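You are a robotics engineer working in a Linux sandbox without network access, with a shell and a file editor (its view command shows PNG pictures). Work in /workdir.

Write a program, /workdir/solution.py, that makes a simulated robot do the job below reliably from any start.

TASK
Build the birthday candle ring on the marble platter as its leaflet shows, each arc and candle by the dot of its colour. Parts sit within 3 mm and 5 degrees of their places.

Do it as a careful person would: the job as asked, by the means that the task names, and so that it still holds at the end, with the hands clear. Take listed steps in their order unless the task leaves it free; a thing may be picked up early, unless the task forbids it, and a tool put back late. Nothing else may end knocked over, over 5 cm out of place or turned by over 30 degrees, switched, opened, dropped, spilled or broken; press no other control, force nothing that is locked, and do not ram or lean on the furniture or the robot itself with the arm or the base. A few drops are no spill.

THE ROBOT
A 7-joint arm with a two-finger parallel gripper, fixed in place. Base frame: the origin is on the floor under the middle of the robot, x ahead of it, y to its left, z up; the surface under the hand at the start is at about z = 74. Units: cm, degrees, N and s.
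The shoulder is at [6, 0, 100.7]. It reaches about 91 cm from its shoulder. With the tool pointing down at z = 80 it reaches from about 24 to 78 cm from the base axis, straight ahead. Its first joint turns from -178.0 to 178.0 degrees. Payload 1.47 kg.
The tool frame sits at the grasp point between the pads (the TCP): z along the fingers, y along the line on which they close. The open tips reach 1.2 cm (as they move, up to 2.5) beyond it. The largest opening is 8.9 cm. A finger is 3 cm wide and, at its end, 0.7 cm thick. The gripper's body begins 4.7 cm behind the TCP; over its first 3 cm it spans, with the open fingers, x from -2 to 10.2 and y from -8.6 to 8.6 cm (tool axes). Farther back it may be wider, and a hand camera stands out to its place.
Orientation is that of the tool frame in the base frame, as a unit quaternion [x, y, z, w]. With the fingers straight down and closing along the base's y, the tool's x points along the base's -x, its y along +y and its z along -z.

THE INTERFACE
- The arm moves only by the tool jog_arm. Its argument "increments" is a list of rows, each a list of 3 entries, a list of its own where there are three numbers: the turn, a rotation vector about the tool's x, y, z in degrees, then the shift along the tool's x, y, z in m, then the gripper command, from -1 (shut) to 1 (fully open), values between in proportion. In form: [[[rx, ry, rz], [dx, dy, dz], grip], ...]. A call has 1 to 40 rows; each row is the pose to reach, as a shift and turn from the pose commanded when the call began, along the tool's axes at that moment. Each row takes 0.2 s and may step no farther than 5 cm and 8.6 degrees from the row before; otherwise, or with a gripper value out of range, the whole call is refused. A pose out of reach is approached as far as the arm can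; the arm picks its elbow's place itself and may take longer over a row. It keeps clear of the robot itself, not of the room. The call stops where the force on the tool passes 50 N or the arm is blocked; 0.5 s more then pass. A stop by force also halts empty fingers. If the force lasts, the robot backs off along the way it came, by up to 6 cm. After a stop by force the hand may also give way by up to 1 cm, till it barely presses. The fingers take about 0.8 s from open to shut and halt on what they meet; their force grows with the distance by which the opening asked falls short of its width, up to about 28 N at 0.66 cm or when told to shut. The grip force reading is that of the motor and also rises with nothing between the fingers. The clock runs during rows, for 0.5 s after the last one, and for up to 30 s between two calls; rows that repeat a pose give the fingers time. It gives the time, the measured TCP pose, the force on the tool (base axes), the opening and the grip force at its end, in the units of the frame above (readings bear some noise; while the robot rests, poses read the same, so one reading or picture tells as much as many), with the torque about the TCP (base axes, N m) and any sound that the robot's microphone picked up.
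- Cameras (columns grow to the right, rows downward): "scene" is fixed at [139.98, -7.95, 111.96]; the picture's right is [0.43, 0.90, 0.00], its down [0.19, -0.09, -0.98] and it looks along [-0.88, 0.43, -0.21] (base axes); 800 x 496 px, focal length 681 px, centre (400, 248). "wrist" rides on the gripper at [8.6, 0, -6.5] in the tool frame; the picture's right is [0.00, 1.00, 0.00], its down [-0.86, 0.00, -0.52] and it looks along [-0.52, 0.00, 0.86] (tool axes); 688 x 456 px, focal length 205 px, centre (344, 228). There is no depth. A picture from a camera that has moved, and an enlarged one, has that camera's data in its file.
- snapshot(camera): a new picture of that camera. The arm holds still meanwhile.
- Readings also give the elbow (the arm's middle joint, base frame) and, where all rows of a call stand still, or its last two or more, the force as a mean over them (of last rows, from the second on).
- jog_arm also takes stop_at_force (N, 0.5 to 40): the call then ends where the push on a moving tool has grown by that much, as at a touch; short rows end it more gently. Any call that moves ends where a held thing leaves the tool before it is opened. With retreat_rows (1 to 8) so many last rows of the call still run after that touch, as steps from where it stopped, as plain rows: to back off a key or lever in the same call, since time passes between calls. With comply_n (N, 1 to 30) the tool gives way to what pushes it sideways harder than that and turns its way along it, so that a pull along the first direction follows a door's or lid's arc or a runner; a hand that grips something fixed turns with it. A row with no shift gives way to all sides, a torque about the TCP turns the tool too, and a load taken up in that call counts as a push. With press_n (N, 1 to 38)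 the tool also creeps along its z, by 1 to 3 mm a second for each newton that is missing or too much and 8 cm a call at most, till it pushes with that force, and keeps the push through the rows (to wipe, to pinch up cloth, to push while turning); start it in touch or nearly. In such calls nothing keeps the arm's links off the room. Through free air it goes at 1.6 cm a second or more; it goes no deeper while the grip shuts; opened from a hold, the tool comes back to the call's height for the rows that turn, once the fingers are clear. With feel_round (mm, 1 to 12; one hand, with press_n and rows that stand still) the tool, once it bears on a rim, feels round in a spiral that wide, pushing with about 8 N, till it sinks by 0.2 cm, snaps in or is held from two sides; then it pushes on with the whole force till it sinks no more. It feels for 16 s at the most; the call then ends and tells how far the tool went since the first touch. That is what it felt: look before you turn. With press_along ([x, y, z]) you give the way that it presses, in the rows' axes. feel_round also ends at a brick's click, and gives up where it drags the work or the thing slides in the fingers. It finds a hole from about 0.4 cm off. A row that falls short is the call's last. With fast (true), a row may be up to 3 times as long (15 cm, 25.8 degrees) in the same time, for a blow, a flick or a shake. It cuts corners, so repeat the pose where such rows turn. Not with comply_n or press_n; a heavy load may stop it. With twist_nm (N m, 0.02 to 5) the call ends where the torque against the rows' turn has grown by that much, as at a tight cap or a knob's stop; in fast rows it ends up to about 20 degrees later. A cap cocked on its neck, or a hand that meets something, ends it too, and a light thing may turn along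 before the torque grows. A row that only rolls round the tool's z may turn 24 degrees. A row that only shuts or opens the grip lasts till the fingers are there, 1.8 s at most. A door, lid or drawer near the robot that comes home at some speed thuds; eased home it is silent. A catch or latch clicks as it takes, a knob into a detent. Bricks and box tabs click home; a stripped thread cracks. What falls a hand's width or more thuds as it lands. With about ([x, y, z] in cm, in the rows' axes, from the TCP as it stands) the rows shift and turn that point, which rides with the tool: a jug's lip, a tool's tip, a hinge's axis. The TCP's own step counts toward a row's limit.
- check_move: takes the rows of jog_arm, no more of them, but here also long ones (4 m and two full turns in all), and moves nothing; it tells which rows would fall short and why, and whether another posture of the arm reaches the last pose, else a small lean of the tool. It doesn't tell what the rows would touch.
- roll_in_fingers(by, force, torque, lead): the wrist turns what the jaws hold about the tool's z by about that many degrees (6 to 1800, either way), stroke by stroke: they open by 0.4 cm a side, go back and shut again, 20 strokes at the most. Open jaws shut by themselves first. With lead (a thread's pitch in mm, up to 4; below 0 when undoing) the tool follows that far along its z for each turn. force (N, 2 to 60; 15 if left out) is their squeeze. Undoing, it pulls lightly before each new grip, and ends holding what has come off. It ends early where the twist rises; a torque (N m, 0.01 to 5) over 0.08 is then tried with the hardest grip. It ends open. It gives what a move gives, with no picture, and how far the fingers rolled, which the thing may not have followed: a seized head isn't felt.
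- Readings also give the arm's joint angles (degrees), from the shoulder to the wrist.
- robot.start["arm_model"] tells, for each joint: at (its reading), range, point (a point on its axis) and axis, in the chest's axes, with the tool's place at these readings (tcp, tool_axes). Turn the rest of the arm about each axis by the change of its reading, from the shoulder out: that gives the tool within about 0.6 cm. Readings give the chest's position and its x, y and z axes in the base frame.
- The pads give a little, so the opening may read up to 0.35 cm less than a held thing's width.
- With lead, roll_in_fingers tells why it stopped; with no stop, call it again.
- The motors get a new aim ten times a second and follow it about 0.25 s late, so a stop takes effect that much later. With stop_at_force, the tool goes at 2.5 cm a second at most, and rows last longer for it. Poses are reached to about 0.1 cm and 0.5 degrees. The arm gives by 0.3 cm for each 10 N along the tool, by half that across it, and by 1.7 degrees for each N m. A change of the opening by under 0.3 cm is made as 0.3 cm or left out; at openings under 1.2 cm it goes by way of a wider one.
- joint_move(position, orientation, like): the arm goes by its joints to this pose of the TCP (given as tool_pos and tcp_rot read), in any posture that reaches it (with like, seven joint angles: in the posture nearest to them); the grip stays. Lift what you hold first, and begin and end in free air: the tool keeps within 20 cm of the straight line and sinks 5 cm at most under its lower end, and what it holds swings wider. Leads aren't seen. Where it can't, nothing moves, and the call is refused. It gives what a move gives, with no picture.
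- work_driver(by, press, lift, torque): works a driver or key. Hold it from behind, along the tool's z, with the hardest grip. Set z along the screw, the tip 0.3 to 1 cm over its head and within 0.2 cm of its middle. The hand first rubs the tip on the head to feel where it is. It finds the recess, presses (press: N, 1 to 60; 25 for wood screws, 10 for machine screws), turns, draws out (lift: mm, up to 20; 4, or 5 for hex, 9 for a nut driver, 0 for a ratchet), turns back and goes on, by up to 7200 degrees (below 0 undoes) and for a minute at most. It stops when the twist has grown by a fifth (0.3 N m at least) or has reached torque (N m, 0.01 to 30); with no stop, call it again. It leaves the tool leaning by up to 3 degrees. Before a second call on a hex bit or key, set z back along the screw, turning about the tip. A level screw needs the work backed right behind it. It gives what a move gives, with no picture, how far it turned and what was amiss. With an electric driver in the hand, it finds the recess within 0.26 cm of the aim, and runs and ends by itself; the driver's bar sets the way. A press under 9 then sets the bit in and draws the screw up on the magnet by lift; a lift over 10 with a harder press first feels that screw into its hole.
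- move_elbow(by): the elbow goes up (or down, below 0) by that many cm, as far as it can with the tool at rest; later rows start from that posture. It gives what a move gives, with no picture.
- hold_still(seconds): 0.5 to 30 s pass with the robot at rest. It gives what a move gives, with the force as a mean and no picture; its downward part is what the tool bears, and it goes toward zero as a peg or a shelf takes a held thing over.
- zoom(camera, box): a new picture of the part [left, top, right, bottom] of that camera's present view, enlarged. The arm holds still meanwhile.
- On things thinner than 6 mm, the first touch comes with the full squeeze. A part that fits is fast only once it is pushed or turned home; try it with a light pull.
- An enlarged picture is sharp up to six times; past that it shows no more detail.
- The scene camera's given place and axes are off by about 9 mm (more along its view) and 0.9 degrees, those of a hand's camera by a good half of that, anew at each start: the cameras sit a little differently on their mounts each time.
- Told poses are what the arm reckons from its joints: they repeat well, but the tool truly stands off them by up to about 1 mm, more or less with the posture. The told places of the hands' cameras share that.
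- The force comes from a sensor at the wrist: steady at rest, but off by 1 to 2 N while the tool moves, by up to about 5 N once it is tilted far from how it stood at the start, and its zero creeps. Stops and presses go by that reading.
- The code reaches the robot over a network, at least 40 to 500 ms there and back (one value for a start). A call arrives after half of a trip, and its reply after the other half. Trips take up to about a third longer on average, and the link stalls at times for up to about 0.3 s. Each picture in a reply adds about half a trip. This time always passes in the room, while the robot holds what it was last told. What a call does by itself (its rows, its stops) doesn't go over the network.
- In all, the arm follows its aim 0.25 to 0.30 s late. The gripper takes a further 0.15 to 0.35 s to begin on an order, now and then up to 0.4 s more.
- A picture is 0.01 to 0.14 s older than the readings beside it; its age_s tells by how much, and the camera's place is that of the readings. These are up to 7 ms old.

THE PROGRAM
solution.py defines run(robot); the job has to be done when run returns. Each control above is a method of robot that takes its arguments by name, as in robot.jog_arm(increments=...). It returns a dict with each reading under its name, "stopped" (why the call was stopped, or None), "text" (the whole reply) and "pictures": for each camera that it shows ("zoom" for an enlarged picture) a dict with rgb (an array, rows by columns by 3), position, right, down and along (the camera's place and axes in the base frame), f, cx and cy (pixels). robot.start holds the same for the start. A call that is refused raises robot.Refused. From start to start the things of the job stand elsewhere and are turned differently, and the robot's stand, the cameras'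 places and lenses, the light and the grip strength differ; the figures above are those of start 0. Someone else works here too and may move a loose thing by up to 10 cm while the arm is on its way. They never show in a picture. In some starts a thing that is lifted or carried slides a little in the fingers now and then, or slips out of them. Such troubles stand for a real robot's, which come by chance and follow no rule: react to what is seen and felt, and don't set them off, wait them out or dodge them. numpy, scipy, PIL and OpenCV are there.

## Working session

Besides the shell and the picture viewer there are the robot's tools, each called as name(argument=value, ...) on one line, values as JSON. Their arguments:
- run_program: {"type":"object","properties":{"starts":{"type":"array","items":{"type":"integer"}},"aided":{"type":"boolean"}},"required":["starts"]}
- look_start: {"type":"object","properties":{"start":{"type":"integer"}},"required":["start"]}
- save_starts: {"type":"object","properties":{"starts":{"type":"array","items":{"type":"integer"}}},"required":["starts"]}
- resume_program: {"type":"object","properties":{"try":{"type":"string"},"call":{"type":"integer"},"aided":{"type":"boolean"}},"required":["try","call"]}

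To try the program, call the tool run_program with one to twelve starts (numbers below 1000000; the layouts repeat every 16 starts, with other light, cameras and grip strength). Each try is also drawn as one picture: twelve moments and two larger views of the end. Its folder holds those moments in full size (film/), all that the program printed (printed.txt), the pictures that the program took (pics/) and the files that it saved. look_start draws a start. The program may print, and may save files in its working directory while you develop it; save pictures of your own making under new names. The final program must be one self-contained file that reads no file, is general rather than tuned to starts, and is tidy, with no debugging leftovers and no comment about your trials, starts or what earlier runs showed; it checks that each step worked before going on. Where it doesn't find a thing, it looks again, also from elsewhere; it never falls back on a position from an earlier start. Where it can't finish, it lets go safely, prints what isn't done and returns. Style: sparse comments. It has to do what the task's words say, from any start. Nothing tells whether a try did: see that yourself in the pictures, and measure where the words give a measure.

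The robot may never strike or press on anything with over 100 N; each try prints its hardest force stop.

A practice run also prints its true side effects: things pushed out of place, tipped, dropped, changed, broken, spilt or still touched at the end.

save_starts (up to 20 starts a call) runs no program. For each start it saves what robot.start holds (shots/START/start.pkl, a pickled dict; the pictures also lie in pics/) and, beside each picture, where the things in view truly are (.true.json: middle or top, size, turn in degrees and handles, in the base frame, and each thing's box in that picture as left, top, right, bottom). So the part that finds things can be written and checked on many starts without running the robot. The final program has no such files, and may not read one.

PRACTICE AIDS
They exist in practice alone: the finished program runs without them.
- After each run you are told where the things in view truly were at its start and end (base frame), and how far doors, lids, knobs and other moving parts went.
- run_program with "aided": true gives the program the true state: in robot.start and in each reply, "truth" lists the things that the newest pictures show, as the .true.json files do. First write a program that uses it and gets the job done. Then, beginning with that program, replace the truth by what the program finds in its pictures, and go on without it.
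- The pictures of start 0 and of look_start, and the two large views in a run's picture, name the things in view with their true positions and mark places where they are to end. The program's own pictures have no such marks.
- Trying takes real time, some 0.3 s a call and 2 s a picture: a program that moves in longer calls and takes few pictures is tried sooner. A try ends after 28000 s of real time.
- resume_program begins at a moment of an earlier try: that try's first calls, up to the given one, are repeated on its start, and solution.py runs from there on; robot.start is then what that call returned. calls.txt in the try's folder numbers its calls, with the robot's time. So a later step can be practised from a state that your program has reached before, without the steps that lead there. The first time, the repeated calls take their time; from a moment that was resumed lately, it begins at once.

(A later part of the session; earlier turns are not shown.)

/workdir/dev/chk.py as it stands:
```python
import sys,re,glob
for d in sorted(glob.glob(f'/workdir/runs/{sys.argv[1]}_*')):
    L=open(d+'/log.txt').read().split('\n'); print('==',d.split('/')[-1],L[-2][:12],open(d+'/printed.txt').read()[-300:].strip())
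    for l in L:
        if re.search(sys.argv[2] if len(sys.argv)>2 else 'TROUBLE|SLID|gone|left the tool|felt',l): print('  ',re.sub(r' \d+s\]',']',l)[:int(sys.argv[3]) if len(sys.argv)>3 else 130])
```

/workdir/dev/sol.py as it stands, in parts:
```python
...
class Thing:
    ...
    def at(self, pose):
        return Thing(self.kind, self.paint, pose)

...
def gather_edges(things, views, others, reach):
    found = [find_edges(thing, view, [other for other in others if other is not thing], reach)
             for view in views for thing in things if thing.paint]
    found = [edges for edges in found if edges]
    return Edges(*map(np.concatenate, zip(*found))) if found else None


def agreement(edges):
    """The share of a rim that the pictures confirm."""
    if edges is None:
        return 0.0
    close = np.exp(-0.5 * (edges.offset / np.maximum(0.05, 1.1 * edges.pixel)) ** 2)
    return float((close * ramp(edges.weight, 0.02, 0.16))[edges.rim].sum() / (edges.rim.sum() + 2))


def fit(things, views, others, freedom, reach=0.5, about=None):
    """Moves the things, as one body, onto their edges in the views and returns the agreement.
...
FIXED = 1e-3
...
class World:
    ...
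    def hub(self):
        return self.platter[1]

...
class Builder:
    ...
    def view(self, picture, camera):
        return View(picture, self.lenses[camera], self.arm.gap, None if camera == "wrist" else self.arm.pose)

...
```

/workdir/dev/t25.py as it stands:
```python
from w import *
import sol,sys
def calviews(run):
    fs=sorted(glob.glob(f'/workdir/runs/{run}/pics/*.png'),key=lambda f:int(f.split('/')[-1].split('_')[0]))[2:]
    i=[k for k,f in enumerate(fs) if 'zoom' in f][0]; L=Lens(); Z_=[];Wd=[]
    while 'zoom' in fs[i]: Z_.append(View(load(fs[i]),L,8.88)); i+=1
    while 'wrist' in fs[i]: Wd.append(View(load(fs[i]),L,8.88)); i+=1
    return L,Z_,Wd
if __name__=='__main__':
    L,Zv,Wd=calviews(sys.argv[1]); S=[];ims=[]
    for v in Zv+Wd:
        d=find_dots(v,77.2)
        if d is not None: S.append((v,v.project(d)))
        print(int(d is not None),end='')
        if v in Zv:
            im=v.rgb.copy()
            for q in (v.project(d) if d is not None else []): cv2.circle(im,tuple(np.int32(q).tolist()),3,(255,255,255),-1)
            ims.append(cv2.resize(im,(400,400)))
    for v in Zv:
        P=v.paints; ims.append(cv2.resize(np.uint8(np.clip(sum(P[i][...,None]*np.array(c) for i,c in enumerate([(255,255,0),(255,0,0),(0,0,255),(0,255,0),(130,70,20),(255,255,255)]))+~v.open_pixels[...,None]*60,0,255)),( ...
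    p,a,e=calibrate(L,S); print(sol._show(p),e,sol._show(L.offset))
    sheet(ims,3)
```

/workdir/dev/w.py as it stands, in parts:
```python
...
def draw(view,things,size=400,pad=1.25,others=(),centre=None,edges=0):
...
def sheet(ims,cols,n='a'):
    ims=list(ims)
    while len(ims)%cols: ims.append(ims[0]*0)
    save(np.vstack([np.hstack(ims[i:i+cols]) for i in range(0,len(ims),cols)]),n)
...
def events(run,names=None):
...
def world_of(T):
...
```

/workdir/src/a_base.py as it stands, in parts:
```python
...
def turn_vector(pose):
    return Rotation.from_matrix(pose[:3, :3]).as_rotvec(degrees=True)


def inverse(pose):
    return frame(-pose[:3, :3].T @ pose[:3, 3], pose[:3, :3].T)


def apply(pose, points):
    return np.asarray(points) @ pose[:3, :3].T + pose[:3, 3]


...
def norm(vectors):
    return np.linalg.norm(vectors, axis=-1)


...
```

```bash
cd /workdir && python3 dev/chk.py 021 'TROUBLE|SLID|gone|felt|calibrated|tracked' 170; ls runs/021_start28 | head -20
```

```text
== 021_start28 [609 55s] sw 
   [83] calibrated [28.04,45.87,79.88]r[0.0,0.0,132.6] [0.38,0.28,0.37,3.42,3.81,1.22,1.39,0.22,0.24,2.48] [-1.12,2.8,-2.97]r[-0.2,2.4,2.4]
   [83] TROUBLE [] the views of the platter do not agree
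   [164] calibrated [27.93,49.89,73.99]r[0.0,0.0,135.0] [0.02,0.01,0.01,0.01,0.01,0.02,0.03,0.03,0.02,0.04,0.02,0.05] [0.06,0.14,0.79]r[0.2,-0.2,-0.3]
   [164] tracked 0.89 [27.95,49.88,73.99]r[-0.0,0.0,135.1]
   [214] felt [-0.03,0.01,-0.05] [0.13,-1.71,6.18] [0.2, -0.9, 1.1] [-0.13, 0.07, -0.62]
   [243] felt [-0.01,-0.15,-0.08] [-1.27,-1.03,6.94] [-0.2, 0.0, 0.5] [0.11, -0.06, -0.66]
   [494] hold 1.15 0 0.96 1.17 [0.04,-0.0,-0.08]r[-0.1,-0.6,-0.0] SLID
   [522] hold 1.15 0 1.03 1.15 [0.07,-0.0,-0.07]r[-0.1,-0.5,-0.0] SLID
   [606] tracked 0.80 [28.01,49.94,73.99]r[0.0,0.0,135.1]
== 021_start37 [597 74s] sw 
   [83] calibrated [27.51,54.11,74.07]r[0.0,0.0,126.1] [0.01,0.01,0.02,0.02,0.01,0.01,0.05,0.03,0.02,0.03,0.04,0.04,0.03] [-0.34,0.44,0.19]r[0.3,0.1,-0.5]
   [83] tracked 0.88 [27.5,54.11,74.07]r[-0.0,0.0,126.2]
   [121] TROUBLE [('arc', 'red')] the fingers did not close on the part
   [167] tracked 0.85 [27.48,54.11,74.07]r[-0.0,0.0,126.1]
   [271] felt [0.06,-0.15,-0.05] [-0.96,-2.51,6.69] [-0.6, 0.1, 1.1] [0.04, -0.15, -0.91]
   [454] hold 1.20 0 0.96 1.14 [0.08,-0.02,-0.08]r[-0.2,-0.6,-0.5] SLID
   [482] hold 1.17 0 0.91 1.18 [0.09,0.0,-0.12]r[0.0,-1.0,0.0] SLID
   [510] hold 1.17 0 1.04 1.18 [0.07,-0.01,-0.08]r[-0.1,-0.4,-0.0] SLID
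   [538] hold 1.20 0 0.94 1.17 [0.05,-0.0,-0.07]r[-0.3,-0.3,0.0] SLID
   [594] tracked 0.79 [27.48,54.19,74.07]r[-0.0,0.0,126.1]
== 021_start45 [743 103s] s 
   [83] calibrated [44.27,-23.7,74.01]r[0.0,0.0,48.6] [0.01,0.04,0.01,0.02,0.02,0.02,0.02,0.02,0.02,0.03,0.03] [0.1,-0.25,0.1]r[-0.2,-0.1,0.2]
   [83] tracked 0.83 [44.28,-23.7,74.01]r[0.0,0.0,48.5]
   [133] felt [-0.08,-0.01,-0.02] [-1.08,1.11,5.36] [0.4, 0.3, 0.3] [0.01, 0.05, -0.83]
   [164] felt [-0.17,0.21,-0.0] [-2.85,1.29,6.33] [0.2, 0.4, 0.8] [-0.15, 0.22, -0.97]
   [193] felt [-0.09,0.19,-0.01] [-1.12,1.49,5.11] [0.2, 0.2, 0.7] [-0.21, 0.21, -1.93]
   [234] TROUBLE [('stem', None)] the part could only be laid down elsewhere
   [281] tracked 0.77 [44.26,-23.7,74.01]r[-0.0,0.0,48.8]
   [358] TROUBLE [('cup', 'yellow')] the part is not where it was seen
   [405] tracked 0.74 [44.26,-23.73,74.01]r[-0.0,0.0,48.8]
   [456] felt [-0.17,0.17,-0.01] [0.02,-0.21,6.68] [5.6, 3.2, 8.0] [-0.26, 0.17, -0.01]
   [505] TROUBLE [('cup', 'yellow')] stopped in row 5: the held thing left the tool; the commanded pose is now the measured one
   [553] tracked 0.74 [44.28,-23.73,74.01]r[0.0,0.0,48.8]
   [600] hold 1.16 0 0.79 1.08 [0.06,-0.01,0.04]r[0.1,-1.6,0.0] SLID
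   [628] hold 1.16 0 0.59 1.12 [-0.01,-0.02,-0.07]r[-0.0,-1.1,-0.0] SLID
   [656] hold 1.16 0 0.79 1.15 [-0.03,-0.0,-0.05]r[-0.1,-0.5,-0.0] SLID
   [684] hold 1.16 0 1.06 1.23 [0.01,-0.01,-0.1]r[0.0,0.2,0.1] SLID
   [740] tracked 0.73 [44.3,-23.76,74.01]r[0.0,0.0,48.9]
== 021_start47 [538 60s] sw 
   [83] calibrated [37.42,47.46,73.93]r[0.0,0.0,135.0] [0.03,0.01,0.03,0.02,0.01,0.01,0.06,0.03,0.04,0.06,0.03,0.04,0.04] [-0.31,0.4,0.79]r[-0.1,0.3,-0.1]
   [83] tracked 0.89 [37.42,47.46,73.93]r[-0.0,0.0,135.0]
   [479] hold 1.16 0 0.99 1.11 [0.05,0.0,-0.05]r[-0.2,-0.4,-0.1] SLID
   [535] tracked 0.80 [37.46,47.54,73.93]r[0.0,0.0,135.2]
calls.txt
events.pkl
film
film.png
log.txt
pics
printed.txt
solution.py
```

```bash
cd /workdir && sed -n 1,45p runs/021_start28/calls.txt | cut -c1-150; ls runs/021_start28/pics | head -40 | tr '\n' ' '; cat dev/z_dev.py | head -60
```

```text
1 1.2 s jog_arm
2 2.0 s jog_arm
3 5.5 s joint_move
4 6.6 s hold_still
5 7.7 s jog_arm
6 9.0 s joint_move
7 10.0 s hold_still
8 10.1 s snapshot
9 10.2 s check_move
10 10.3 s check_move
11 14.4 s jog_arm
12 15.5 s hold_still
13 15.5 s zoom
14 15.6 s check_move
15 15.7 s check_move
16 19.7 s jog_arm
17 20.7 s hold_still
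18 20.8 s zoom
19 20.8 s check_move
20 20.9 s check_move
21 25.9 s jog_arm
22 28.1 s jog_arm
23 29.1 s hold_still
24 29.1 s zoom
25 29.2 s check_move
26 29.3 s check_move
27 31.9 s jog_arm
28 32.9 s hold_still
29 33.0 s zoom
30 33.0 s check_move
31 33.1 s check_move
32 38.1 s jog_arm
33 41.5 s jog_arm
34 42.5 s hold_still
35 42.5 s zoom
36 42.6 s check_move
37 42.7 s check_move
38 47.7 s jog_arm
39 48.4 s jog_arm
40 49.5 s hold_still
41 49.5 s zoom
42 51.5 s joint_move
43 52.6 s hold_still
44 52.6 s snapshot
45 54.2 s joint_move
000_scene.json 000_scene.png 000_wrist.json 000_wrist.png 009_wrist.json 009_wrist.png 015_zoom.json 015_zoom.png 021_zoom.json 021_zoom.png 028_zoom.json 028_zoom.png 034_zoom.json 034_zoom.png 041_zoom.json 041_zoom.png 048_zoom.json 048_zoom.png 051_wrist.json 051_wrist.png 055_wrist.json 055_wrist.png 058_wrist.json 058_wrist.png 062_wrist.json 062_wrist.png 065_wrist.json 065_wrist.png 069_wrist.json 069_wrist.png 072_wrist.json 072_wrist.png 076_wrist.json 076_wrist.png 079_wrist.json 079_wrist.png 083_wrist.json 083_wrist.png 086_wrist.json 086_wrist.png 

import time as _time, pickle as _pickle
_LOG = None
_EVENTS = []
_COUNT = [0]
def _show(x):
    if isinstance(x, Thing):
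        return f"<{x.paint} {x.kind} {_show(x.pose[:3, 3])} t{x.tilt:.1f} b{bearing(x.pose[:3, 2] if x.kind != 'arc' else x.pose[:3, 0]):.0f}>"
    if isinstance(x, np.ndarray) and x.shape == (4, 4):
        return _show(x[:3, 3]) + "r" + str(np.round(turn_vector(x), 1).tolist()).replace(" ", "")
    if isinstance(x, np.ndarray):
        return str(np.round(x, 2).tolist()).replace(" ", "")
    if isinstance(x, (float, np.floating)):
        return f"{x:.2f}"
    return str(x)
def log(*a):
    line = " ".join(map(_show, a))
    if _LOG:
        _LOG.write(f"[{_COUNT[0]} {_time.process_time():.0f}s] {line}\n"); _LOG.flush()
    elif VERBOSE[0]:
        print(line)
VERBOSE = [False]
def keep(name, **k):
    def pack(v):
        if isinstance(v, View):
            d = {a: b for a, b in v.__dict__.items() if a not in ("balanced", "contrast", "paints", "open_pixels", "rgb", "lens")}
            return ("view", d, cv2.imencode(".png", v.rgb)[1], dict(v.lens.__dict__))
        if isinstance(v, Thing):
            return ("thing", v.kind, v.paint, v.pose.copy())
        if isinstance(v, list):
            return [pack(x) for x in v]
        return v
    if _LOG:
        _EVENTS.append((name, _COUNT[0], {a: pack(b) for a, b in k.items()}))
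if "run" in globals():
    _run = run
    class _Robot:
        def __init__(self, r):
            self.r = r; self.start = r.start; self.Refused = r.Refused; self.truth = None
            if "wrist" not in r.start["pictures"] or "scene" not in r.start["pictures"]:
                self.start = {**r.start, "pictures": {c: r.snapshot(camera=c)["pictures"][c] for c in ("wrist", "scene")}}
        def __getattr__(self, n):
            def call(**k):
                _COUNT[0] += 1
                reply = getattr(self.r, n)(**k)
                if reply.get("stopped"):
                    log("STOP", reply["stopped"], np.array(reply["contact_force"]))
                if n in ("zoom", "snapshot"):
                    self.truth = reply.get("truth")
                return reply
            return call
    DROPS = {}
    _travel = Builder.travel
    _rng = []
    def _dropping(self, end):
        if self.held and DROPS.get(self.held.kind, 0) > 0 and self.held.at(self.taken_from).tilt < 10 and self.setbacks == 0:
            DROPS[self.held.kind] -= 1
            _rng or _rng.append(np.random.default_rng(int(abs(self.world.centre[0]) * 1e4)))
            way = self.route(end)
```

```bash
cd /workdir && python3 - <<'E'
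import cv2,numpy as np,glob,json
fs=sorted(glob.glob('runs/021_start28/pics/*.png'))[1:11]
ims=[]
for f in fs:
    im=cv2.imread(f); h,w=im.shape[:2]; s=min(340/w,260/h); im=cv2.resize(im,(int(w*s),int(h*s)))
    c=np.zeros((260,340,3),np.uint8); c[:im.shape[0],:im.shape[1]]=im; cv2.putText(c,f.split('/')[-1],(3,14),0,0.5,(0,0,255),1); ims.append(c)
cv2.imwrite('/tmp/m.png',np.vstack([np.hstack(ims[:5]),np.hstack(ims[5:])]))
E
```

```text
(no output)
```

View /tmp/m.png

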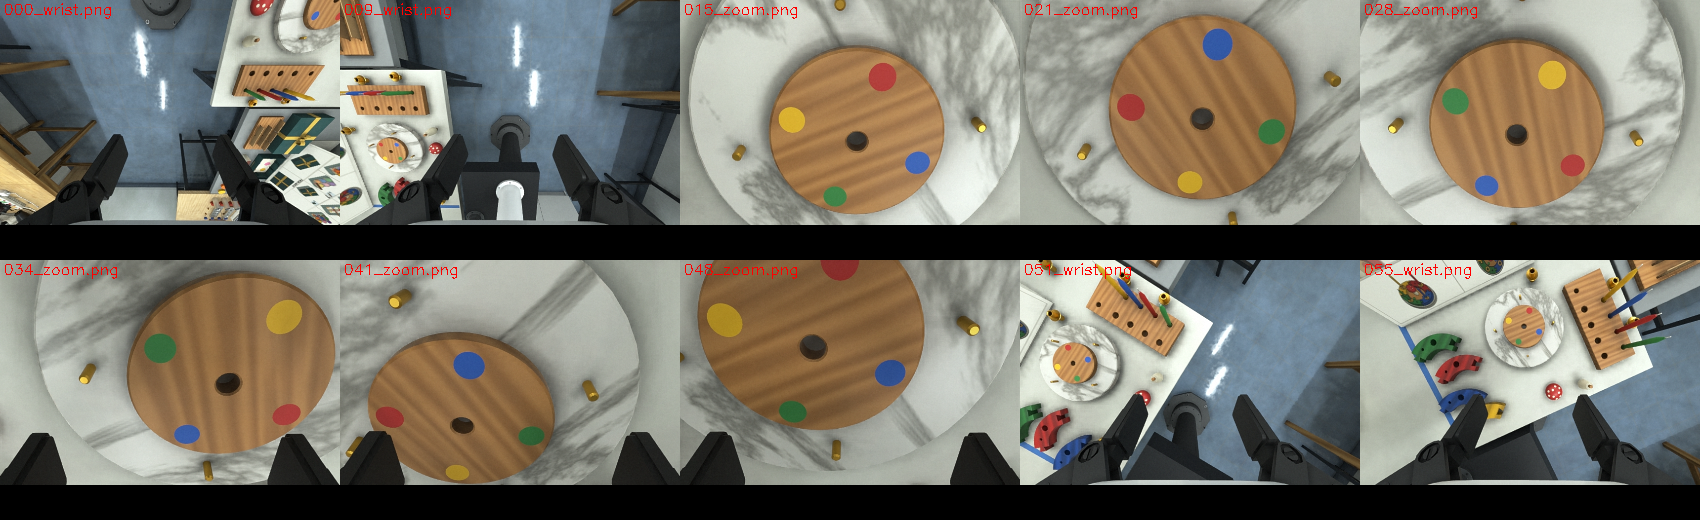

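```bash
cd /workdir && for r in 011 015 018 019 021; do for d in runs/${r}_*; do echo -n "$(basename $d):$(grep -c 'felt' $d/log.txt) "; done; echo; done; grep -E 'look|gripped|platter [0-9]|pushed|felt|sits|hold' runs/021_start45/log.txt | sed -n 1,42p | sed 's/ [0-9]*s\]/]/' | cut -c1-140
```

```text
011_start18:0 011_start22:3 011_start24:1 011_start25:0 011_start27:0 011_start30:2 
015_start17:0 015_start19:2 015_start21:0 015_start26:1 015_start29:1 015_start31:0 
018_start20:1 018_start8:0 
019_start23:1 019_start28:4 019_start9:2 
021_start28:2 021_start37:1 021_start45:4 021_start47:0 
[90] look <yellow arc [20.86,-1.7,74.01] t0.0 b-45> 0.85 [-0.07,-0.05,-0.0]
[96] gripped [0.01,-0.07,0.0]r[0.0,-0.0,-0.4]
[100] platter 0.73 [0.0,0.05,-0.0]
[102] hold 4.36 0 1.15 1.21 [0.04,-0.01,-0.04]r[-0.1,-0.2,-0.1] 
[104] pushed [0.06,-0.02,-0.01] [-2.5,1.0,5.6]
[111] sits ('arc', 'yellow') 0.91 0.07 0.50
[117] look <red arc [36.87,-2.35,74.01] t0.0 b-51> 0.83 [0.02,0.03,-0.0]
[123] gripped [-0.03,0.05,0.0]r[-0.0,-0.0,0.2]
[127] platter 0.67 [0.1,-0.13,-0.0]
[129] hold 4.36 0 1.13 1.12 [-0.0,-0.0,0.0]r[0.0,0.1,0.0] 
[131] pushed [-0.11,-0.09,0.82] [-0.7,-0.5,0.1]
[132] pushed [-0.11,-0.05,0.82] [-0.7,0.4,0.0]
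[133] felt [-0.08,-0.01,-0.02] [-1.08,1.11,5.36] [0.4, 0.3, 0.3] [0.01, 0.05, -0.83]
[140] sits ('arc', 'red') 0.86 0.05 1.34
[146] look <blue arc [27.77,-2.2,74.01] t0.0 b-55> 0.80 [0.04,0.07,-0.0]
[152] gripped [-0.02,0.06,0.0]r[0.0,-0.0,0.2]
[156] platter 0.61 [-0.11,-0.09,0.0]
[158] hold 4.36 0 1.11 1.18 [0.0,-0.02,0.04]r[-0.2,-0.1,-0.1] 
[160] pushed [0.02,0.01,1.27] [-0.1,0.2,-1.1]
[161] pushed [0.01,-0.03,1.11] [0.2,0.4,-1.2]
[162] pushed [0.01,-0.04,0.95] [-0.6,0.7,-0.1]
[163] pushed [-0.02,-0.01,0.96] [-0.6,1.3,0.6]
[164] felt [-0.17,0.21,-0.0] [-2.85,1.29,6.33] [0.2, 0.4, 0.8] [-0.15, 0.22, -0.97]
[171] sits ('arc', 'blue') 0.90 0.24 0.56
[177] look <green arc [49.11,-0.63,74.01] t0.0 b-20> 0.71 [0.0,-0.02,-0.0]
[183] gripped [-0.01,-0.0,-0.0]r[-0.0,-0.0,0.0]
[187] platter 0.73 [0.02,0.09,0.0]
[189] hold 4.36 0 0.86 0.94 [0.04,0.04,0.03]r[-0.0,-0.1,0.2] 
[191] pushed [0.05,0.01,1.91] [-0.2,0.9,-1.0]
[192] pushed [0.05,0.0,1.89] [-0.5,0.9,-0.6]
[193] felt [-0.09,0.19,-0.01] [-1.12,1.49,5.11] [0.2, 0.2, 0.7] [-0.21, 0.21, -1.93]
[200] sits ('arc', 'green') 0.74 0.18 0.20
[222] look <cream stem [57.03,-41.71,74.86] t74.9 b13> 0.88 [0.12,-0.01,-0.01]
[228] gripped [-0.0,-0.03,0.01]r[0.0,-0.0,-0.0]
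[281] sits ('arc', 'green') 0.82 0.03 1.16
[281] sits ('arc', 'blue') 0.86 0.03 1.92
[281] sits ('arc', 'red') 0.85 0.02 0.96
[281] sits ('arc', 'yellow') 0.88 0.06 0.69
[303] look <cream stem [50.93,-6.79,75.54] t94.9 b105> 0.97 [0.0,-0.03,-0.02]
[309] gripped [0.01,-0.02,0.02]r[0.0,0.0,-0.0]
[314] platter 0.76 [-0.07,-0.06,-0.0]
[316] hold 2.64 0 0.17 0.26 [0.1,0.0,-0.05]r[-0.0,-0.2,0.2] 
```

```bash
cd /workdir && for d in runs/015_* runs/021_*; do echo -n "$(basename $d): "; grep -E 'platter [0-9]' $d/log.txt | head -7 | awk '{printf "%s%s ",$4,$5}' | sed 's/,-\?0.0\]/]/g'; echo; done; ls dev | tr '\n' ' '; sed -n 60,120p dev/z_dev.py; cat dev/t26.py | head -50
```

```text
015_start17: 0.85[0.01,-0.0] 0.84[0.01,-0.03] 0.79[0.0,0.03] 0.78[-0.0,0.05] 0.74[0.04,-0.02] 0.77[0.01,-0.01] 0.79[-0.01,-0.01] 
015_start19: 0.84[-0.04,-0.02] 0.75[0.05,0.05] 0.74[0.0,0.02] 0.77[-0.0,0.02] 0.73[-0.01,-0.02] 0.74[-0.04,-0.0] 0.79[0.01,-0.03] 
015_start21: 0.83[-0.03,0.02] 0.77[0.08,-0.04] 0.75[0.03,-0.03] 0.74[-0.08,0.0] 0.67[0.04,0.05] 0.74[0.02,0.03] 0.80[-0.05,-0.0] 
015_start26: 0.80[-0.0,0.03] 0.80[0.01,0.01] 0.75[-0.01,0.03] 0.72[-0.02,0.02] 0.74[0.08,-0.0] 0.77[-0.01,-0.01] 0.76[-0.02,0.02] 
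015_start29: 0.78[0.04,0.01] 0.79[0.06,0.02] 0.72[0.03,-0.02] 0.80[-0.04,0.03] 0.79[0.04,-0.1] 0.77[-0.03,0.02] 0.73[0.0,0.03] 
015_start31: 0.71[-0.02,0.07] 0.72[0.08,0.03] 0.72[-0.03,0.03] 0.73[-0.01,-0.07] 0.72[0.01,0.07] 0.75[-0.0,-0.03] 0.76[-0.0,0.06] 
021_start28: 0.84[-0.04,0.03] 0.73[-0.0,0.06] 0.75[0.07,-0.02] 0.73[-0.05,-0.02] 0.70[0.06,0.01] 0.75[-0.02,0.0] 0.77[0.02,-0.02] 
021_start37: 0.79[-0.03,0.03] 0.79[0.01,0.02] 0.72[-0.02,0.07] 0.75[0.01,-0.03] 0.69[-0.03,0.0] 0.69[0.03,0.02] 0.80[0.03,-0.02] 
021_start45: 0.73[0.0,0.05] 0.67[0.1,-0.13] 0.61[-0.11,-0.09] 0.73[0.02,0.09] 0.76[-0.07,-0.06] 0.74[0.05,-0.02] 0.70[-0.04,-0.01] 
021_start47: 0.81[0.02,-0.02] 0.79[0.02,0.04] 0.75[0.03,-0.02] 0.75[-0.07,-0.01] 0.73[0.06,0.04] 0.77[0.02,0.01] 0.76[-0.06,0.04] 
bench.py c1.py cal0.py cal3.npy cals.pkl chk.py collect.py ed.py edge.pkl g1.py g2.py mini.py mk.py pt.pkl scene3.npy sight.pkl sol.py survey_script.py sv sv_old t1.py t10.py t11.py t12.py t13.py t14.py t15.py t16.py t17.py t18.py t19.py t2.py t20.py t21.py t22.py t23.py t24.py t25.py t26.py t27.py t28.py t3.py t4.py t5.py t6.py t7.py t8.py t9.py u.py w.py z_dev.py             way = self.route(end)
            self.arm.follow(way[:_rng[0].integers(4, 10)])
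            log("TEST DROP", self.held.at(self.arm.pose @ self.in_hand))
            self.arm.grip(self.arm.gap + 1.5)
            self.arm.grip(0.0)
            raise Trouble("test drop")
        _travel(self, end)
    Builder.travel = _dropping
    FLIPS = {}
    _carry = Builder.carry_out
    def _flipping(self, steps):
        key = steps[0][0] if steps[0][0] in ("cup", "hat", "stem") else " ".join(steps[0])
        parts = [p for p in self.parts_for(steps[0]) if p.tilt < 10]
        if FLIPS.get(key, 0) > 0 and parts and self.setbacks == 0:
            FLIPS[key] -= 1
            thing, plan = parts[0], None
            true = thing.pose
            if thing.kind == "arc":
                thing.pose = turned_over(thing).pose
            rests = {"arc": RESTS["arc"][3:7], "hat": [(110, 0), (105, 0)], "cup": [(108, 0), (100, 0)], "candle": [(90, 0)], "stem": [(95, 0)]}[thing.kind]
            for rest, lift in itertools.product(rests, (1.3, 2.5)):
                plan = plan or self.choose(thing, self.world.resting_places(thing, *rest, lift))
            pretended, thing.pose = thing.pose, true
            log("TEST FLIP", thing, bool(plan))
            if plan:
                self.take(thing, plan._replace(hold=inverse(true) @ pretended @ plan.hold))
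                self.set_down(plan.put @ self.in_hand)
                self.setbacks = -1 if FLIPS[key] == 0 else 0
                raise Trouble("test flip")
        _carry(self, steps)
    Builder.carry_out = _flipping
    def run(robot):
        global _LOG
        _LOG = open("log.txt", "w")
        try:
            _run(_Robot(robot))
        finally:
            _pickle.dump(_EVENTS, open("events.pkl", "wb"))
from t25 import *
import os
if not os.path.exists('sight.pkl'):
    D={}
    for r in sorted(glob.glob('/workdir/runs/01[1589]_*')):
        L,Zv,Wd=calviews(r.split('/')[-1]); S=[]
        for v in Zv+Wd:
            d=find_dots(v,77.2)
            if d is not None: S.append((v.told,(v.project(d)-v.centre)/v.focal,v in Zv))
        v=Zv[0]; D[r.split('/')[-1]]=(S,platter_from(find_dots(v,77.2)),Wd[0].focal)
    pickle.dump(D,open('sight.pkl','wb'))
D=pickle.load(open('sight.pkl','rb'))
def solve(S,rough,ang,free):
    def mis(x):
        P=x[6:9]+polar(x[9]+ang,4.2,3.22); e=np.zeros(2); e[free]=x[10:]; out=[]
        for T,uv,_ in S:
            q=apply(inverse(T@frame(x[:3],turn(x[3:6]))),P); n=q[:,:2]/q[:,2:]; n=n*(1+e[0]+e[1]*(n**2).sum(1))[:,None]
            out.append((n-uv)*q[:,2].mean())
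        return np.array(out)
    x=least_squares(lambda x:np.r_[mis(x).ravel()/.03,x[:6]/.7,(x[8]-74)/.3],[0]*6+[*rough[:3,3],bearing(rough[:3,0])]+[0]*len(free),loss='soft_l1').x
    return x,mis(x)
if __name__=='__main__':
  for r,(S,(rough,ang),f) in D.items():
    print(r,len(S),round(f),end=' ')
    for free in ([],[0],[1],[0,1]):
        x,m=solve(S,rough,ang,free); print(f'| {norm(m)[:3].mean():.3f} {norm(m)[3:].mean():.3f}',x[10:],end=' ')
    print()
  S,(rough,ang),f=D['019_start28']; x,m=solve(S,rough,ang,[]); print(np.round(m.reshape(len(m),-1),2))
```

```bash
cd /workdir/dev && cat u.py | head -50; cat t25.py | head -30
```

```text
import numpy as np, json, glob, cv2
from PIL import Image
from scipy.spatial.transform import Rotation as Ro
from scipy.optimize import least_squares
from scipy import ndimage as ndi
np.set_printoptions(precision=3,suppress=True,linewidth=160)
def load(f):
    f=f.replace('.png','').replace('.json','')
    d=json.load(open(f+'.json')); d['rgb']=np.array(Image.open(f+'.png').convert('RGB'))
    d['c']=np.array(d['position']); d['C']=Ro.from_matrix(np.array([d['right'],d['down'],d['along']]).T).as_matrix(); d['name']=f.split('/')[-1]
    return d
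def cam(d,m):
    return d['c']+d['C']@m[:3], d['C']@Ro.from_rotvec(m[3:6]).as_matrix()
def proj(d,m,P):
    c,C=cam(d,m); q=(np.atleast_2d(P)-c)@C
    return q[:,:2]/q[:,2:]*d['f']+[d['cx']-.5,d['cy']-.5]
def back(d,m,uv,z):
    c,C=cam(d,m); uv=np.atleast_2d(uv); r=np.c_[(uv-[d['cx']-.5,d['cy']-.5])/d['f'],np.ones(len(uv))]@C.T
    return c+r*((z-c[2])/r[:,2])[:,None]
def ortho(d,m,o,ex,ey,w,h,s):
    X,Y=np.meshgrid(np.arange(-w*s,w*s)/s,-np.arange(-h*s,h*s)/s)
    P=np.array(o)+X[...,None]*np.array(ex)+Y[...,None]*np.array(ey)
    uv=proj(d,m,P.reshape(-1,3)).reshape(X.shape+(2,)).astype(np.float32)
    return cv2.remap(d['rgb'],uv[...,0],uv[...,1],cv2.INTER_CUBIC)
def grid(im,w,h,s,step=1,x0=0,y0=0):
    im=im.copy(); o=im.copy()
    for x in np.arange(np.ceil((x0-w)/step)*step,x0+w,step):
        u=int(round((x-x0+w)*s)); cv2.line(im,(u,0),(u,im.shape[0]),(0,255,255),1); cv2.putText(o,f'{x:g}',(u+2,12),0,.4,(0,0,255)); cv2.putText(im,f'{x:g}',(u+2,12),0,.4,(0,0,255))
    for y in np.arange(np.ceil((y0-h)/step)*step,y0+h,step):
        v=int(round((h-(y-y0))*s)); cv2.line(im,(0,v),(im.shape[1],v),(0,255,255),1); cv2.putText(o,f'{y:g}',(2,v-2),0,.4,(0,0,255)); cv2.putText(im,f'{y:g}',(2,v-2),0,.4,(0,0,255))
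    return cv2.addWeighted(im,.35,o,.65,0)
def save(im,n='a'): Image.fromarray(im).save(f'/workdir/v/{n}.png')
def rz(a): return Ro.from_euler('z',a,degrees=True).as_matrix()
def truth(s):
    T={}
    for c in ('scene','wrist'):
        for t in json.load(open(f'/workdir/shots/{s%16}/pics/000_{c}.true.json'))['things']:
            T[(t['name'],tuple(t['centre']))]=t
    return list(T.values())
SURVEYS=(1,2,4,5,6,10,11,12,13,14,15,16)
from w import *
import sol,sys
def calviews(run):
    fs=sorted(glob.glob(f'/workdir/runs/{run}/pics/*.png'),key=lambda f:int(f.split('/')[-1].split('_')[0]))[2:]
    i=[k for k,f in enumerate(fs) if 'zoom' in f][0]; L=Lens(); Z_=[];Wd=[]
    while 'zoom' in fs[i]: Z_.append(View(load(fs[i]),L,8.88)); i+=1
    while 'wrist' in fs[i]: Wd.append(View(load(fs[i]),L,8.88)); i+=1
    return L,Z_,Wd
if __name__=='__main__':
    L,Zv,Wd=calviews(sys.argv[1]); S=[];ims=[]
    for v in Zv+Wd:
        d=find_dots(v,77.2)
        if d is not None: S.append((v,v.project(d)))
        print(int(d is not None),end='')
        if v in Zv:
            im=v.rgb.copy()
            for q in (v.project(d) if d is not None else []): cv2.circle(im,tuple(np.int32(q).tolist()),3,(255,255,255),-1)
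            ims.append(cv2.resize(im,(400,400)))
    for v in Zv:
        P=v.paints; ims.append(cv2.resize(np.uint8(np.clip(sum(P[i][...,None]*np.array(c) for i,c in enumerate([(255,255,0),(255,0,0),(0,0,255),(0,255,0),(130,70,20),(255,255,255)]))+~v.open_pixels[...,None]*60,0,255)),(400,400)))
    p,a,e=calibrate(L,S); print(sol._show(p),e,sol._show(L.offset))
    sheet(ims,3)
```

```bash
cd /workdir/dev && cat w.py | head -60
```

```text
from u import load,glob,truth,SURVEYS,np,save
from sol import *
import pickle,time
def lens3():
    m=np.load('/workdir/dev/cal3.npy'); L=Lens(); L.offset=frame(m[:3],turn(np.degrees(m[3:6]))); return L
def draw(view,things,size=400,pad=1.25,others=(),centre=None,edges=0):
    t=things[0] if centre is None else centre
    px=view.project(t.skin); lo,hi=px.min(0),px.max(0); c=(lo+hi)/2; h=(hi-lo).max()/2*pad; k=size/2/h
    M=np.array([[k,0,size/2-k*c[0]],[0,k,size/2-k*c[1]]])
    im=cv2.warpAffine(view.rgb,M,(size,size),flags=cv2.INTER_CUBIC)
    for t in things:
        p,o,_,rim=outline(t,view,300); seen=view.sees(p,[x for x in list(others)+list(things) if x is not t])
        for q,r,s in zip(view.project(p),rim,seen):
            if s: cv2.circle(im,tuple(np.round((M@[*q,1])*8).astype(int).tolist()),6,(0,255,255) if r else (255,0,255),-1,cv2.LINE_AA,3)
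    return im
def sheet(ims,cols,n='a'):
    ims=list(ims)
    while len(ims)%cols: ims.append(ims[0]*0)
    save(np.vstack([np.hstack(ims[i:i+cols]) for i in range(0,len(ims),cols)]),n)
def true_thing(t):
    n=t['name']; c=np.array(t['centre']); R=turn(Z*t['yaw'])
    if 'arc' in n: return Thing('arc',n.split()[0],frame(c-R@[4.25,4.9,1],R))
    if 'rack' in n: return Thing('rack','wood',frame(c-Z,R))
    if 'cup' in n: return Thing('cup','yellow',frame([*c[:2],t['foot_top_z'][0]],R))
    if 'candle' in n: return Thing('candle',n.split()[0],frame([*c[:2],t['foot_top_z'][0]],R))
    if 'stem' in n: return Thing('stem','cream',frame([*c[:2],t['foot_top_z'][0]],R))
    if 'hat' in n: return Thing('hat','red',frame([*c[:2],t['foot_top_z'][0]],R))
    if 'platter' in n: return Thing('hub','wood',frame([*c[:2],74],R))
def survey(s):
    off,white,hub,q=pickle.load(open('/workdir/dev/cals.pkl','rb'))[s]; L=Lens(); L.offset=off; L.white=white
    V=[View(load(f),L,8.88) for f in sorted(glob.glob(f'/workdir/runs/005_start{s}/pics/*wrist.png'))[2:]]
    P=shifted(hub,-Z*3.2)
    K=[Thing('marble',None,P),Thing('hub','wood',P)]+[Thing('dot',c,P@frame(polar(a,4.2,3.2))) for c,a in zip(COLOURS,q)]+[Thing('pin','yellow',P@frame(polar(a+27,7.7,2))) for a in q]
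    return V,P,K
LEAF={1:(16.6,84.1,-9),2:(22.6,78.4,11),4:(73.7,-32.3,-94),6:(74.1,-25.8,-81),7:(73.9,-31.8,-93),10:(23.7,76.7,-1),11:(74.0,-11.6,-91),12:(17.4,75.2,0),13:(71.5,-27.3,-91),14:(29.1,79.1,-4),15:(37.2,77.8,-1),0:(26.5,77.9,5)}
def events(run,names=None):
    def un(v):
        if isinstance(v,list): return [un(x) for x in v]
        if isinstance(v,tuple) and len(v) and isinstance(v[0],str) and v[0]=='view':
            o=View.__new__(View); o.__dict__.update(v[1]); o.rgb=cv2.imdecode(v[2],1); o.lens=Lens(); o.lens.__dict__.update(v[3]); return o
        if isinstance(v,tuple) and len(v) and isinstance(v[0],str) and v[0]=='thing': return Thing(*v[1:])
        return v
    import types
    for n,c,k in pickle.load(open(run if run.endswith('.pkl') else glob.glob(f'/workdir/runs/{run}/events.pkl')[0],'rb')):
        if names is None or n in names: yield types.SimpleNamespace(name=n,call=c,**{a:un(b) for a,b in k.items()})

def world_of(T):
    W=World(); P=[t for t in T if t.kind=='hub'][0].pose
    W.set_platter(P,[round(bearing(apply(inverse(P),t.middle))) for t in T if t.kind=='dot'])
    W.fixtures=[t for t in T if t.kind in('rack','leaflet')]
    for t in T:
        if t.kind in SITES:
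            st=[s for s in STEPS if s[0]==t.kind and misplacement(t,W.seat(s))[0]<.3]
            if st: W.seated[st[0]]=t
            else: W.loose.append(t)
    return W
def lying(kind,paint,spot,b,tilt):
    R=turn(Z*b)@turn(Y*tilt); t=Thing(kind,paint,frame(spot-R@SHAPES[kind].middle,R)); t.pose=shifted(t.pose,Z*(spot[2]-t.skin[:,2].min())); return t
def brief(t,P):
    if not P: return '--'
```

```bash
cd /workdir/dev && export OMP_NUM_THREADS=1 OPENBLAS_NUM_THREADS=1 && cat > t30.py <<'E'
from w import *
import sys
ims=[]
for e in list(events(sys.argv[1],['seat']))[:4]:
    T=[t for t in e.others if t.paint and norm(t.middle-e.others[1].middle)<12]
    ims.append(draw(e.view,T,700,1.0,centre=e.others[0]))
sheet(ims,2)
E
python3 t30.py 021_start45
```

```text
(no output)
```

View /workdir/v/a.png

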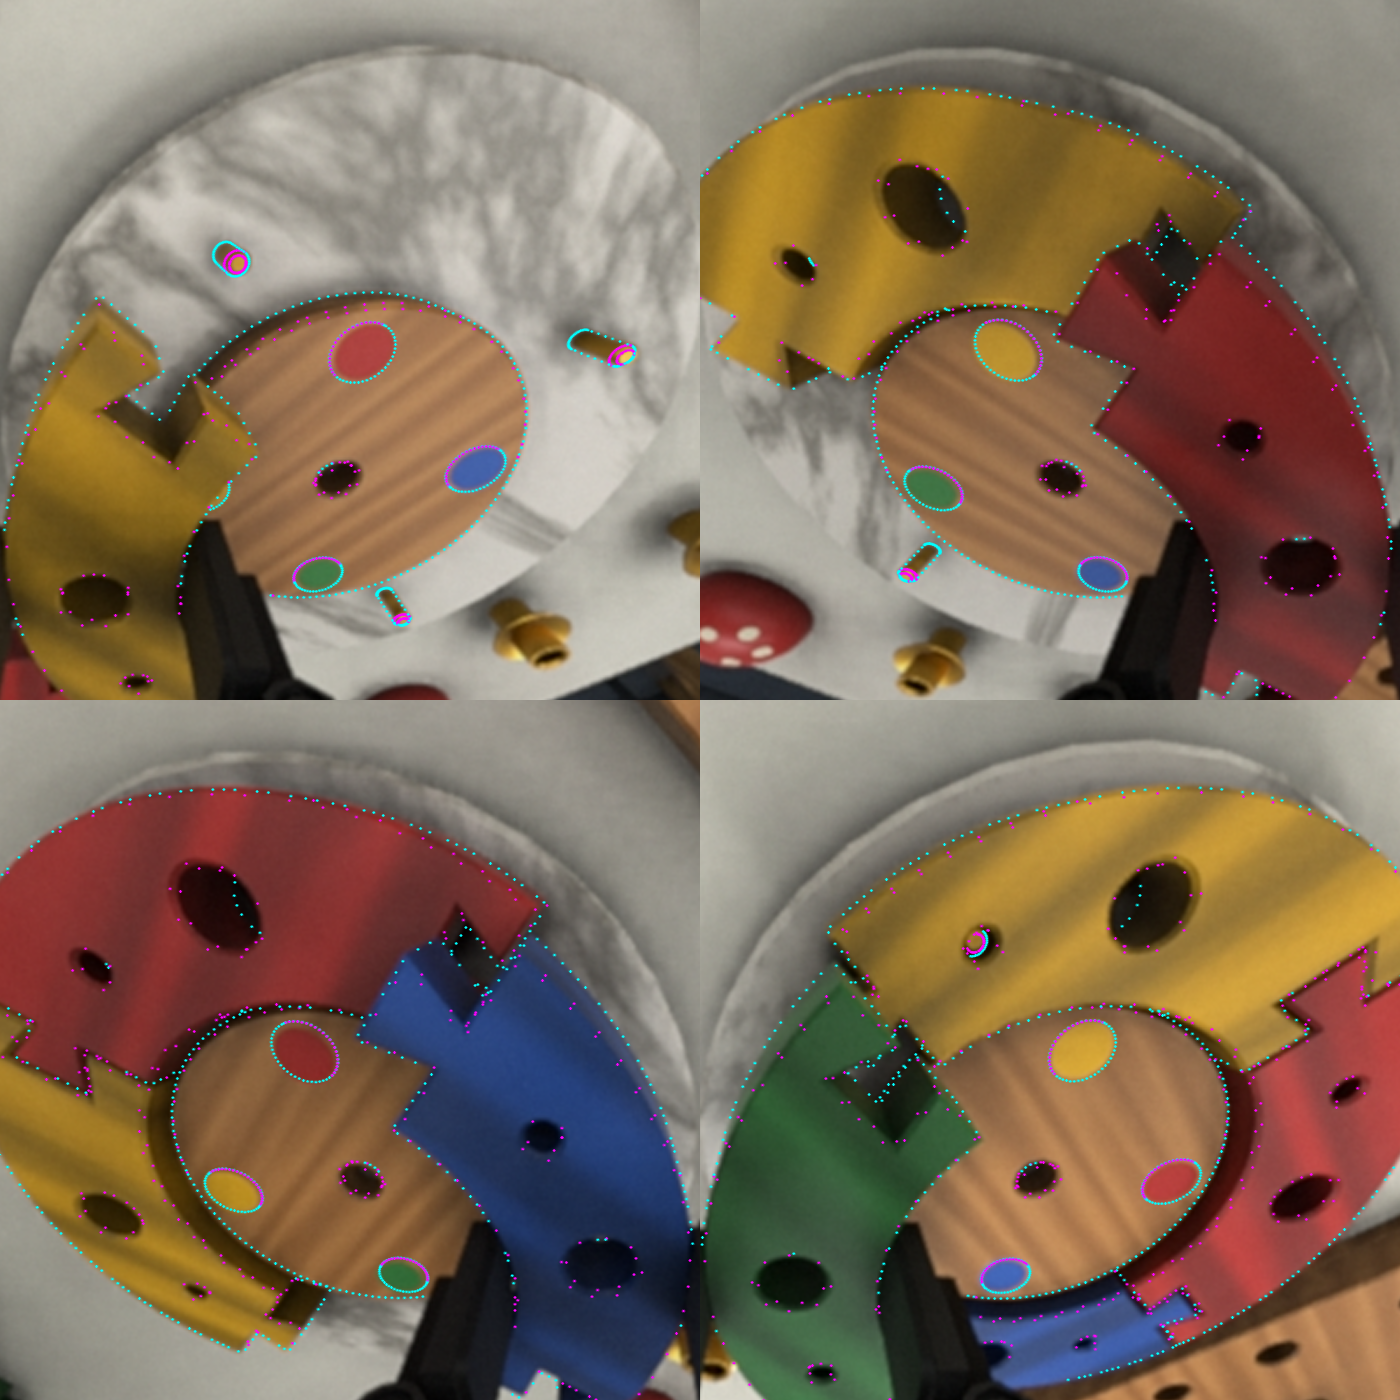

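```bash
cd /workdir/dev && export OMP_NUM_THREADS=1 OPENBLAS_NUM_THREADS=1 && cat > t31.py <<'E'
from w import *
import sys
for run in sorted(glob.glob('/workdir/runs/'+sys.argv[1])):
  r=run.split('/')[-1]; print(r)
  for e in list(events(r,['seat']))[:5]:
    W=world_of(e.others[:-1]); held=e.others[-1]
    B=W.built; O=B+[held]; p0=W.hub.pose
    s0=agreement(gather_edges(B,[e.view],O,.1))
    out=f'  {held.kind:5s} {s0:.2f}'
    for S,fr in ((W.platter,(.5,.5,.5,FIXED,FIXED,3)),(B,(.5,.5,.5,FIXED,FIXED,3)),(B,(.5,.5,.5,2,2,3))):
        C=[t.at(t.pose) for t in S]; s=fit(C,[e.view],C+[t for t in O if t not in S],fr,.3)
        D=C[1].pose@inverse(p0); q=held.middle*[1,1,0]+[0,0,77.5]; d=(apply(D,q)-q)@e.view.tool[:3,:3]
        out+=f' | {s:.2f} {np.round(d,2)} {np.round(turn_vector(D)@e.view.tool[:3,:3],1)}'
    print(out)
E
python3 t31.py '021*'; python3 t31.py '015_start[12][97]'
```

```text
021_start28
  arc   0.84 | 0.84 [ 0.01 -0.03 -0.03] [ 0. -0.  0.] | 0.84 [ 0.01 -0.03 -0.03] [ 0. -0.  0.] | 0.84 [ 0.01 -0.02 -0.03] [ 0.  -0.1  0. ]
  arc   0.73 | 0.78 [-0.12 -0.05  0.07] [-0.   0.  -0.2] | 0.75 [-0.01  0.06 -0.04] [ 0.  -0.   0.1] | 0.75 [-0.09  0.15 -0.14] [-0.2  0.4  0.6]
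  arc   0.75 | 0.73 [ 0.01 -0.    0.01] [-0.  -0.  -0.7] | 0.74 [ 0.08  0.04 -0.04] [-0.  -0.  -0.7] | 0.74 [ 0.06  0.05 -0.08] [-0.1  0.1 -0.6]
  arc   0.73 | 0.74 [-0.08  0.01  0.03] [ 0.  -0.   0.4] | 0.74 [ 0.02 -0.12 -0.09] [ 0.  -0.   0.2] | 0.76 [ 0.03 -0.09 -0.09] [ 0.1 -0.2  0.2]
  stem  0.70 | 0.73 [-0.15 -0.03  0.1 ] [-0.  -0.   0.3] | 0.70 [ 0. -0.  0.] [ 0.  0. -0.] | 0.70 [-0.    0.01  0.  ] [0.1 0.  0. ]
021_start37
  arc   0.79 | 0.79 [-0.    0.06  0.05] [-0.   0.   0.1] | 0.79 [-0.    0.06  0.05] [-0.   0.   0.1] | 0.79 [-0.03  0.05  0.14] [-0.4 -0.1 -0. ]
  arc   0.79 | 0.79 [-0.   -0.06 -0.05] [-0.   0.  -0.2] | 0.80 [ 0.01 -0.06 -0.06] [-0.   0.  -0.1] | 0.79 [ 0.01 -0.06  0.01] [-0.3 -0.1 -0.1]
  arc   0.72 | 0.76 [-0.15 -0.07  0.16] [-0.   0.   0.3] | 0.73 [ 0.02 -0.06  0.05] [ 0.  -0.  -0.2] | 0.73 [ 0.01 -0.05  0.04] [-0.1  0.  -0.2]
  arc   0.75 | 0.77 [-0.21  0.09  0.09] [ 0.   0.  -0.5] | 0.75 [-0.  0.  0.] [-0. -0.  0.] | 0.76 [-0.02 -0.03 -0.04] [ 0.1  0.1 -0.1]
  stem  0.69 | 0.80 [-0.2   0.07  0.1 ] [ 0. -0. -0.] | 0.69 [-0.01  0.    0.02] [ 0. -0. -0.] | 0.69 [-0.02 -0.01  0.01] [-0.1  0.2 -0.1]
021_start45
  arc   0.73 | 0.74 [0.04 0.07 0.07] [0.  0.  0.4] | 0.74 [0.04 0.07 0.07] [0.  0.  0.4] | 0.75 [-0.06  0.1   0.24] [-0.8  0.1 -0.2]
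  arc   0.67 | 0.75 [-0.13 -0.27  0.24] [ 0.   0.  -0.4] | 0.69 [-0.01 -0.05  0.05] [-0.  -0.   0.1] | 0.71 [ 0.04 -0.15  0.01] [-0.7 -0.3 -0.3]
  arc   0.61 | 0.72 [-0.42 -0.24  0.18] [0.  0.  1.3] | 0.61 [ 0.02  0.06 -0.04] [-0.  -0.  -0.1] | 0.67 [ 0.1   0.02 -0.15] [-0.6 -0.6 -0.5]
  arc   0.73 | 0.72 [-0.02 -0.02 -0.01] [-0.  -0.   0.3] | 0.76 [ 0.06 -0.12 -0.08] [-0.  -0.   0.3] | 0.76 [ 0.07 -0.12 -0.05] [-0.1 -0.1  0.4]
  stem  0.77 | 0.71 [-0.02  0.   -0.02] [0.3 0.  0.4] | 0.78 [-0.   -0.02  0.03] [0. 0. 0.] | 0.78 [-0.   -0.03  0.03] [-0.2 -0.3 -0.2]
021_start47
  arc   0.81 | 0.81 [-0.    0.03  0.03] [0. 0. 0.] | 0.81 [-0.    0.03  0.03] [0. 0. 0.] | 0.82 [0.   0.07 0.22] [-0.7 -0.6  0.1]
  arc   0.79 | 0.78 [ 0.03 -0.05 -0.06] [-0.   0.   0.1] | 0.79 [ 0.02 -0.03 -0.03] [-0.  0.  0.] | 0.81 [-0.04 -0.06 -0.04] [-0.2  0.5 -0.2]
  arc   0.75 | 0.74 [ 0.   -0.08  0.07] [ 0.  0. -1.] | 0.76 [ 0.02 -0.08  0.05] [ 0.   0.  -0.3] | 0.78 [-0.1   0.12 -0.11] [-0.1  0.6  0.5]
  arc   0.75 | 0.76 [-0.15  0.13  0.14] [-0.  -0.  -0.1] | 0.75 [-0.01  0.07  0.04] [-0. -0. -0.] | 0.75 [-0.03 -0.   -0.02] [ 0.1  0.1 -0.1]
  stem  0.73 | 0.71 [-0.13 -0.01  0.09] [0.1 0.  0.3] | 0.73 [-0.   -0.   -0.01] [-0. -0. -0.] | 0.74 [ 0.    0.01 -0.02] [ 0.2 -0.3  0. ]
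015_start17
  arc   0.85 | 0.85 [-0.01  0.04  0.04] [-0. -0.  0.] | 0.85 [-0.01  0.04  0.04] [-0. -0.  0.] | 0.85 [-0.01  0.09  0.22] [-0.6 -0.7  0.2]
  arc   0.84 | 0.84 [-0.02  0.02  0.02] [-0.  -0.  -0.2] | 0.83 [ 0.01 -0.01 -0.02] [0. 0. 0.] | 0.82 [ 0.01 -0.    0.04] [-0.2 -0.1  0.1]
  arc   0.79 | 0.78 [ 0.08 -0.04  0.04] [ 0.   0.  -1.3] | 0.79 [ 0.   -0.01  0.01] [ 0.  0. -0.] | 0.79 [-0.04  0.08 -0.  ] [0.2 0.2 0.3]
  arc   0.78 | 0.75 [-0.13 -0.01  0.02] [ 0.  -0.  -0.2] | 0.79 [-0.01 -0.03 -0.02] [ 0.  -0.  -0.1] | 0.79 [ 0.02  0.   -0.02] [ 0.1 -0.2  0.1]
  stem  0.74 | 0.74 [-0.15  0.02  0.13] [ 0.  -0.   0.3] | 0.76 [0.   0.   0.04] [ 0.  -0.   0.3] | 0.76 [0.01 0.02 0.03] [ 0.2 -0.3  0.3]
015_start19
  arc   0.84 | 0.84 [ 0.   -0.01 -0.01] [0. 0. 0.] | 0.84 [ 0.   -0.01 -0.01] [0. 0. 0.] | 0.83 [0.01 0.01 0.07] [-0.3 -0.1  0.1]
  arc   0.75 | 0.80 [-0.14 -0.18  0.17] [ 0.  -0.  -0.2] | 0.75 [-0.   -0.05  0.03] [ 0. -0. -0.] | 0.74 [-0.08  0.07 -0.11] [-0.3  0.6  0.4]
  arc   0.74 | 0.76 [-0.01 -0.04  0.05] [ 0.  -0.  -0.9] | 0.75 [ 0.    0.02 -0.01] [ 0. -0. -0.] | 0.74 [ 0.    0.01 -0.06] [-0.3 -0.  -0. ]
  arc   0.77 | 0.77 [-0.19  0.03  0.07] [ 0.  -0.  -0.5] | 0.77 [ 0.   -0.01 -0.01] [-0.  0.  0.] | 0.76 [-0.05 -0.13 -0.05] [-0.1  0.3 -0.3]
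  stem  0.73 | 0.73 [-0.18 -0.    0.1 ] [ 0. -0. -0.] | 0.74 [ 0.   -0.    0.02] [-0.   0.   0.2] | 0.74 [0.   0.01 0.02] [ 0.2 -0.1  0.2]
015_start29
  arc   0.78 | 0.79 [0.   0.06 0.05] [-0.   0.   0.1] | 0.79 [0.   0.06 0.05] [-0.   0.   0.1] | 0.79 [-0.06  0.11  0.27] [-0.9 -0.3 -0.1]
  arc   0.79 | 0.79 [-0.01 -0.   -0.01] [-0.   0.  -0.1] | 0.79 [ 0.   -0.01 -0.01] [ 0. -0.  0.] | 0.78 [ 0.01 -0.05 -0.08] [ 0.1  0.3 -0. ]
  arc   0.72 | 0.76 [-0.29 -0.12  0.11] [ 0.  -0.   0.7] | 0.72 [-0.    0.09 -0.07] [ 0.  -0.   0.1] | 0.75 [ 0.05  0.   -0.02] [-0.1 -0.5 -0.2]
  arc   0.80 | 0.75 [-0.11  0.05  0.05] [ 0.  -0.  -0.1] | 0.79 [ 0.   -0.06 -0.05] [ 0. -0. -0.] | 0.81 [ 0.03 -0.03 -0.01] [-0.1 -0.2  0.2]
  stem  0.78 | 0.73 [-0.12  0.04  0.06] [0.2 0.  0.4] | 0.79 [-0.01  0.01 -0.01] [0.1 0.  0.1] | 0.80 [-0.01  0.01 -0.01] [-0.1 -0.2  0. ]
```

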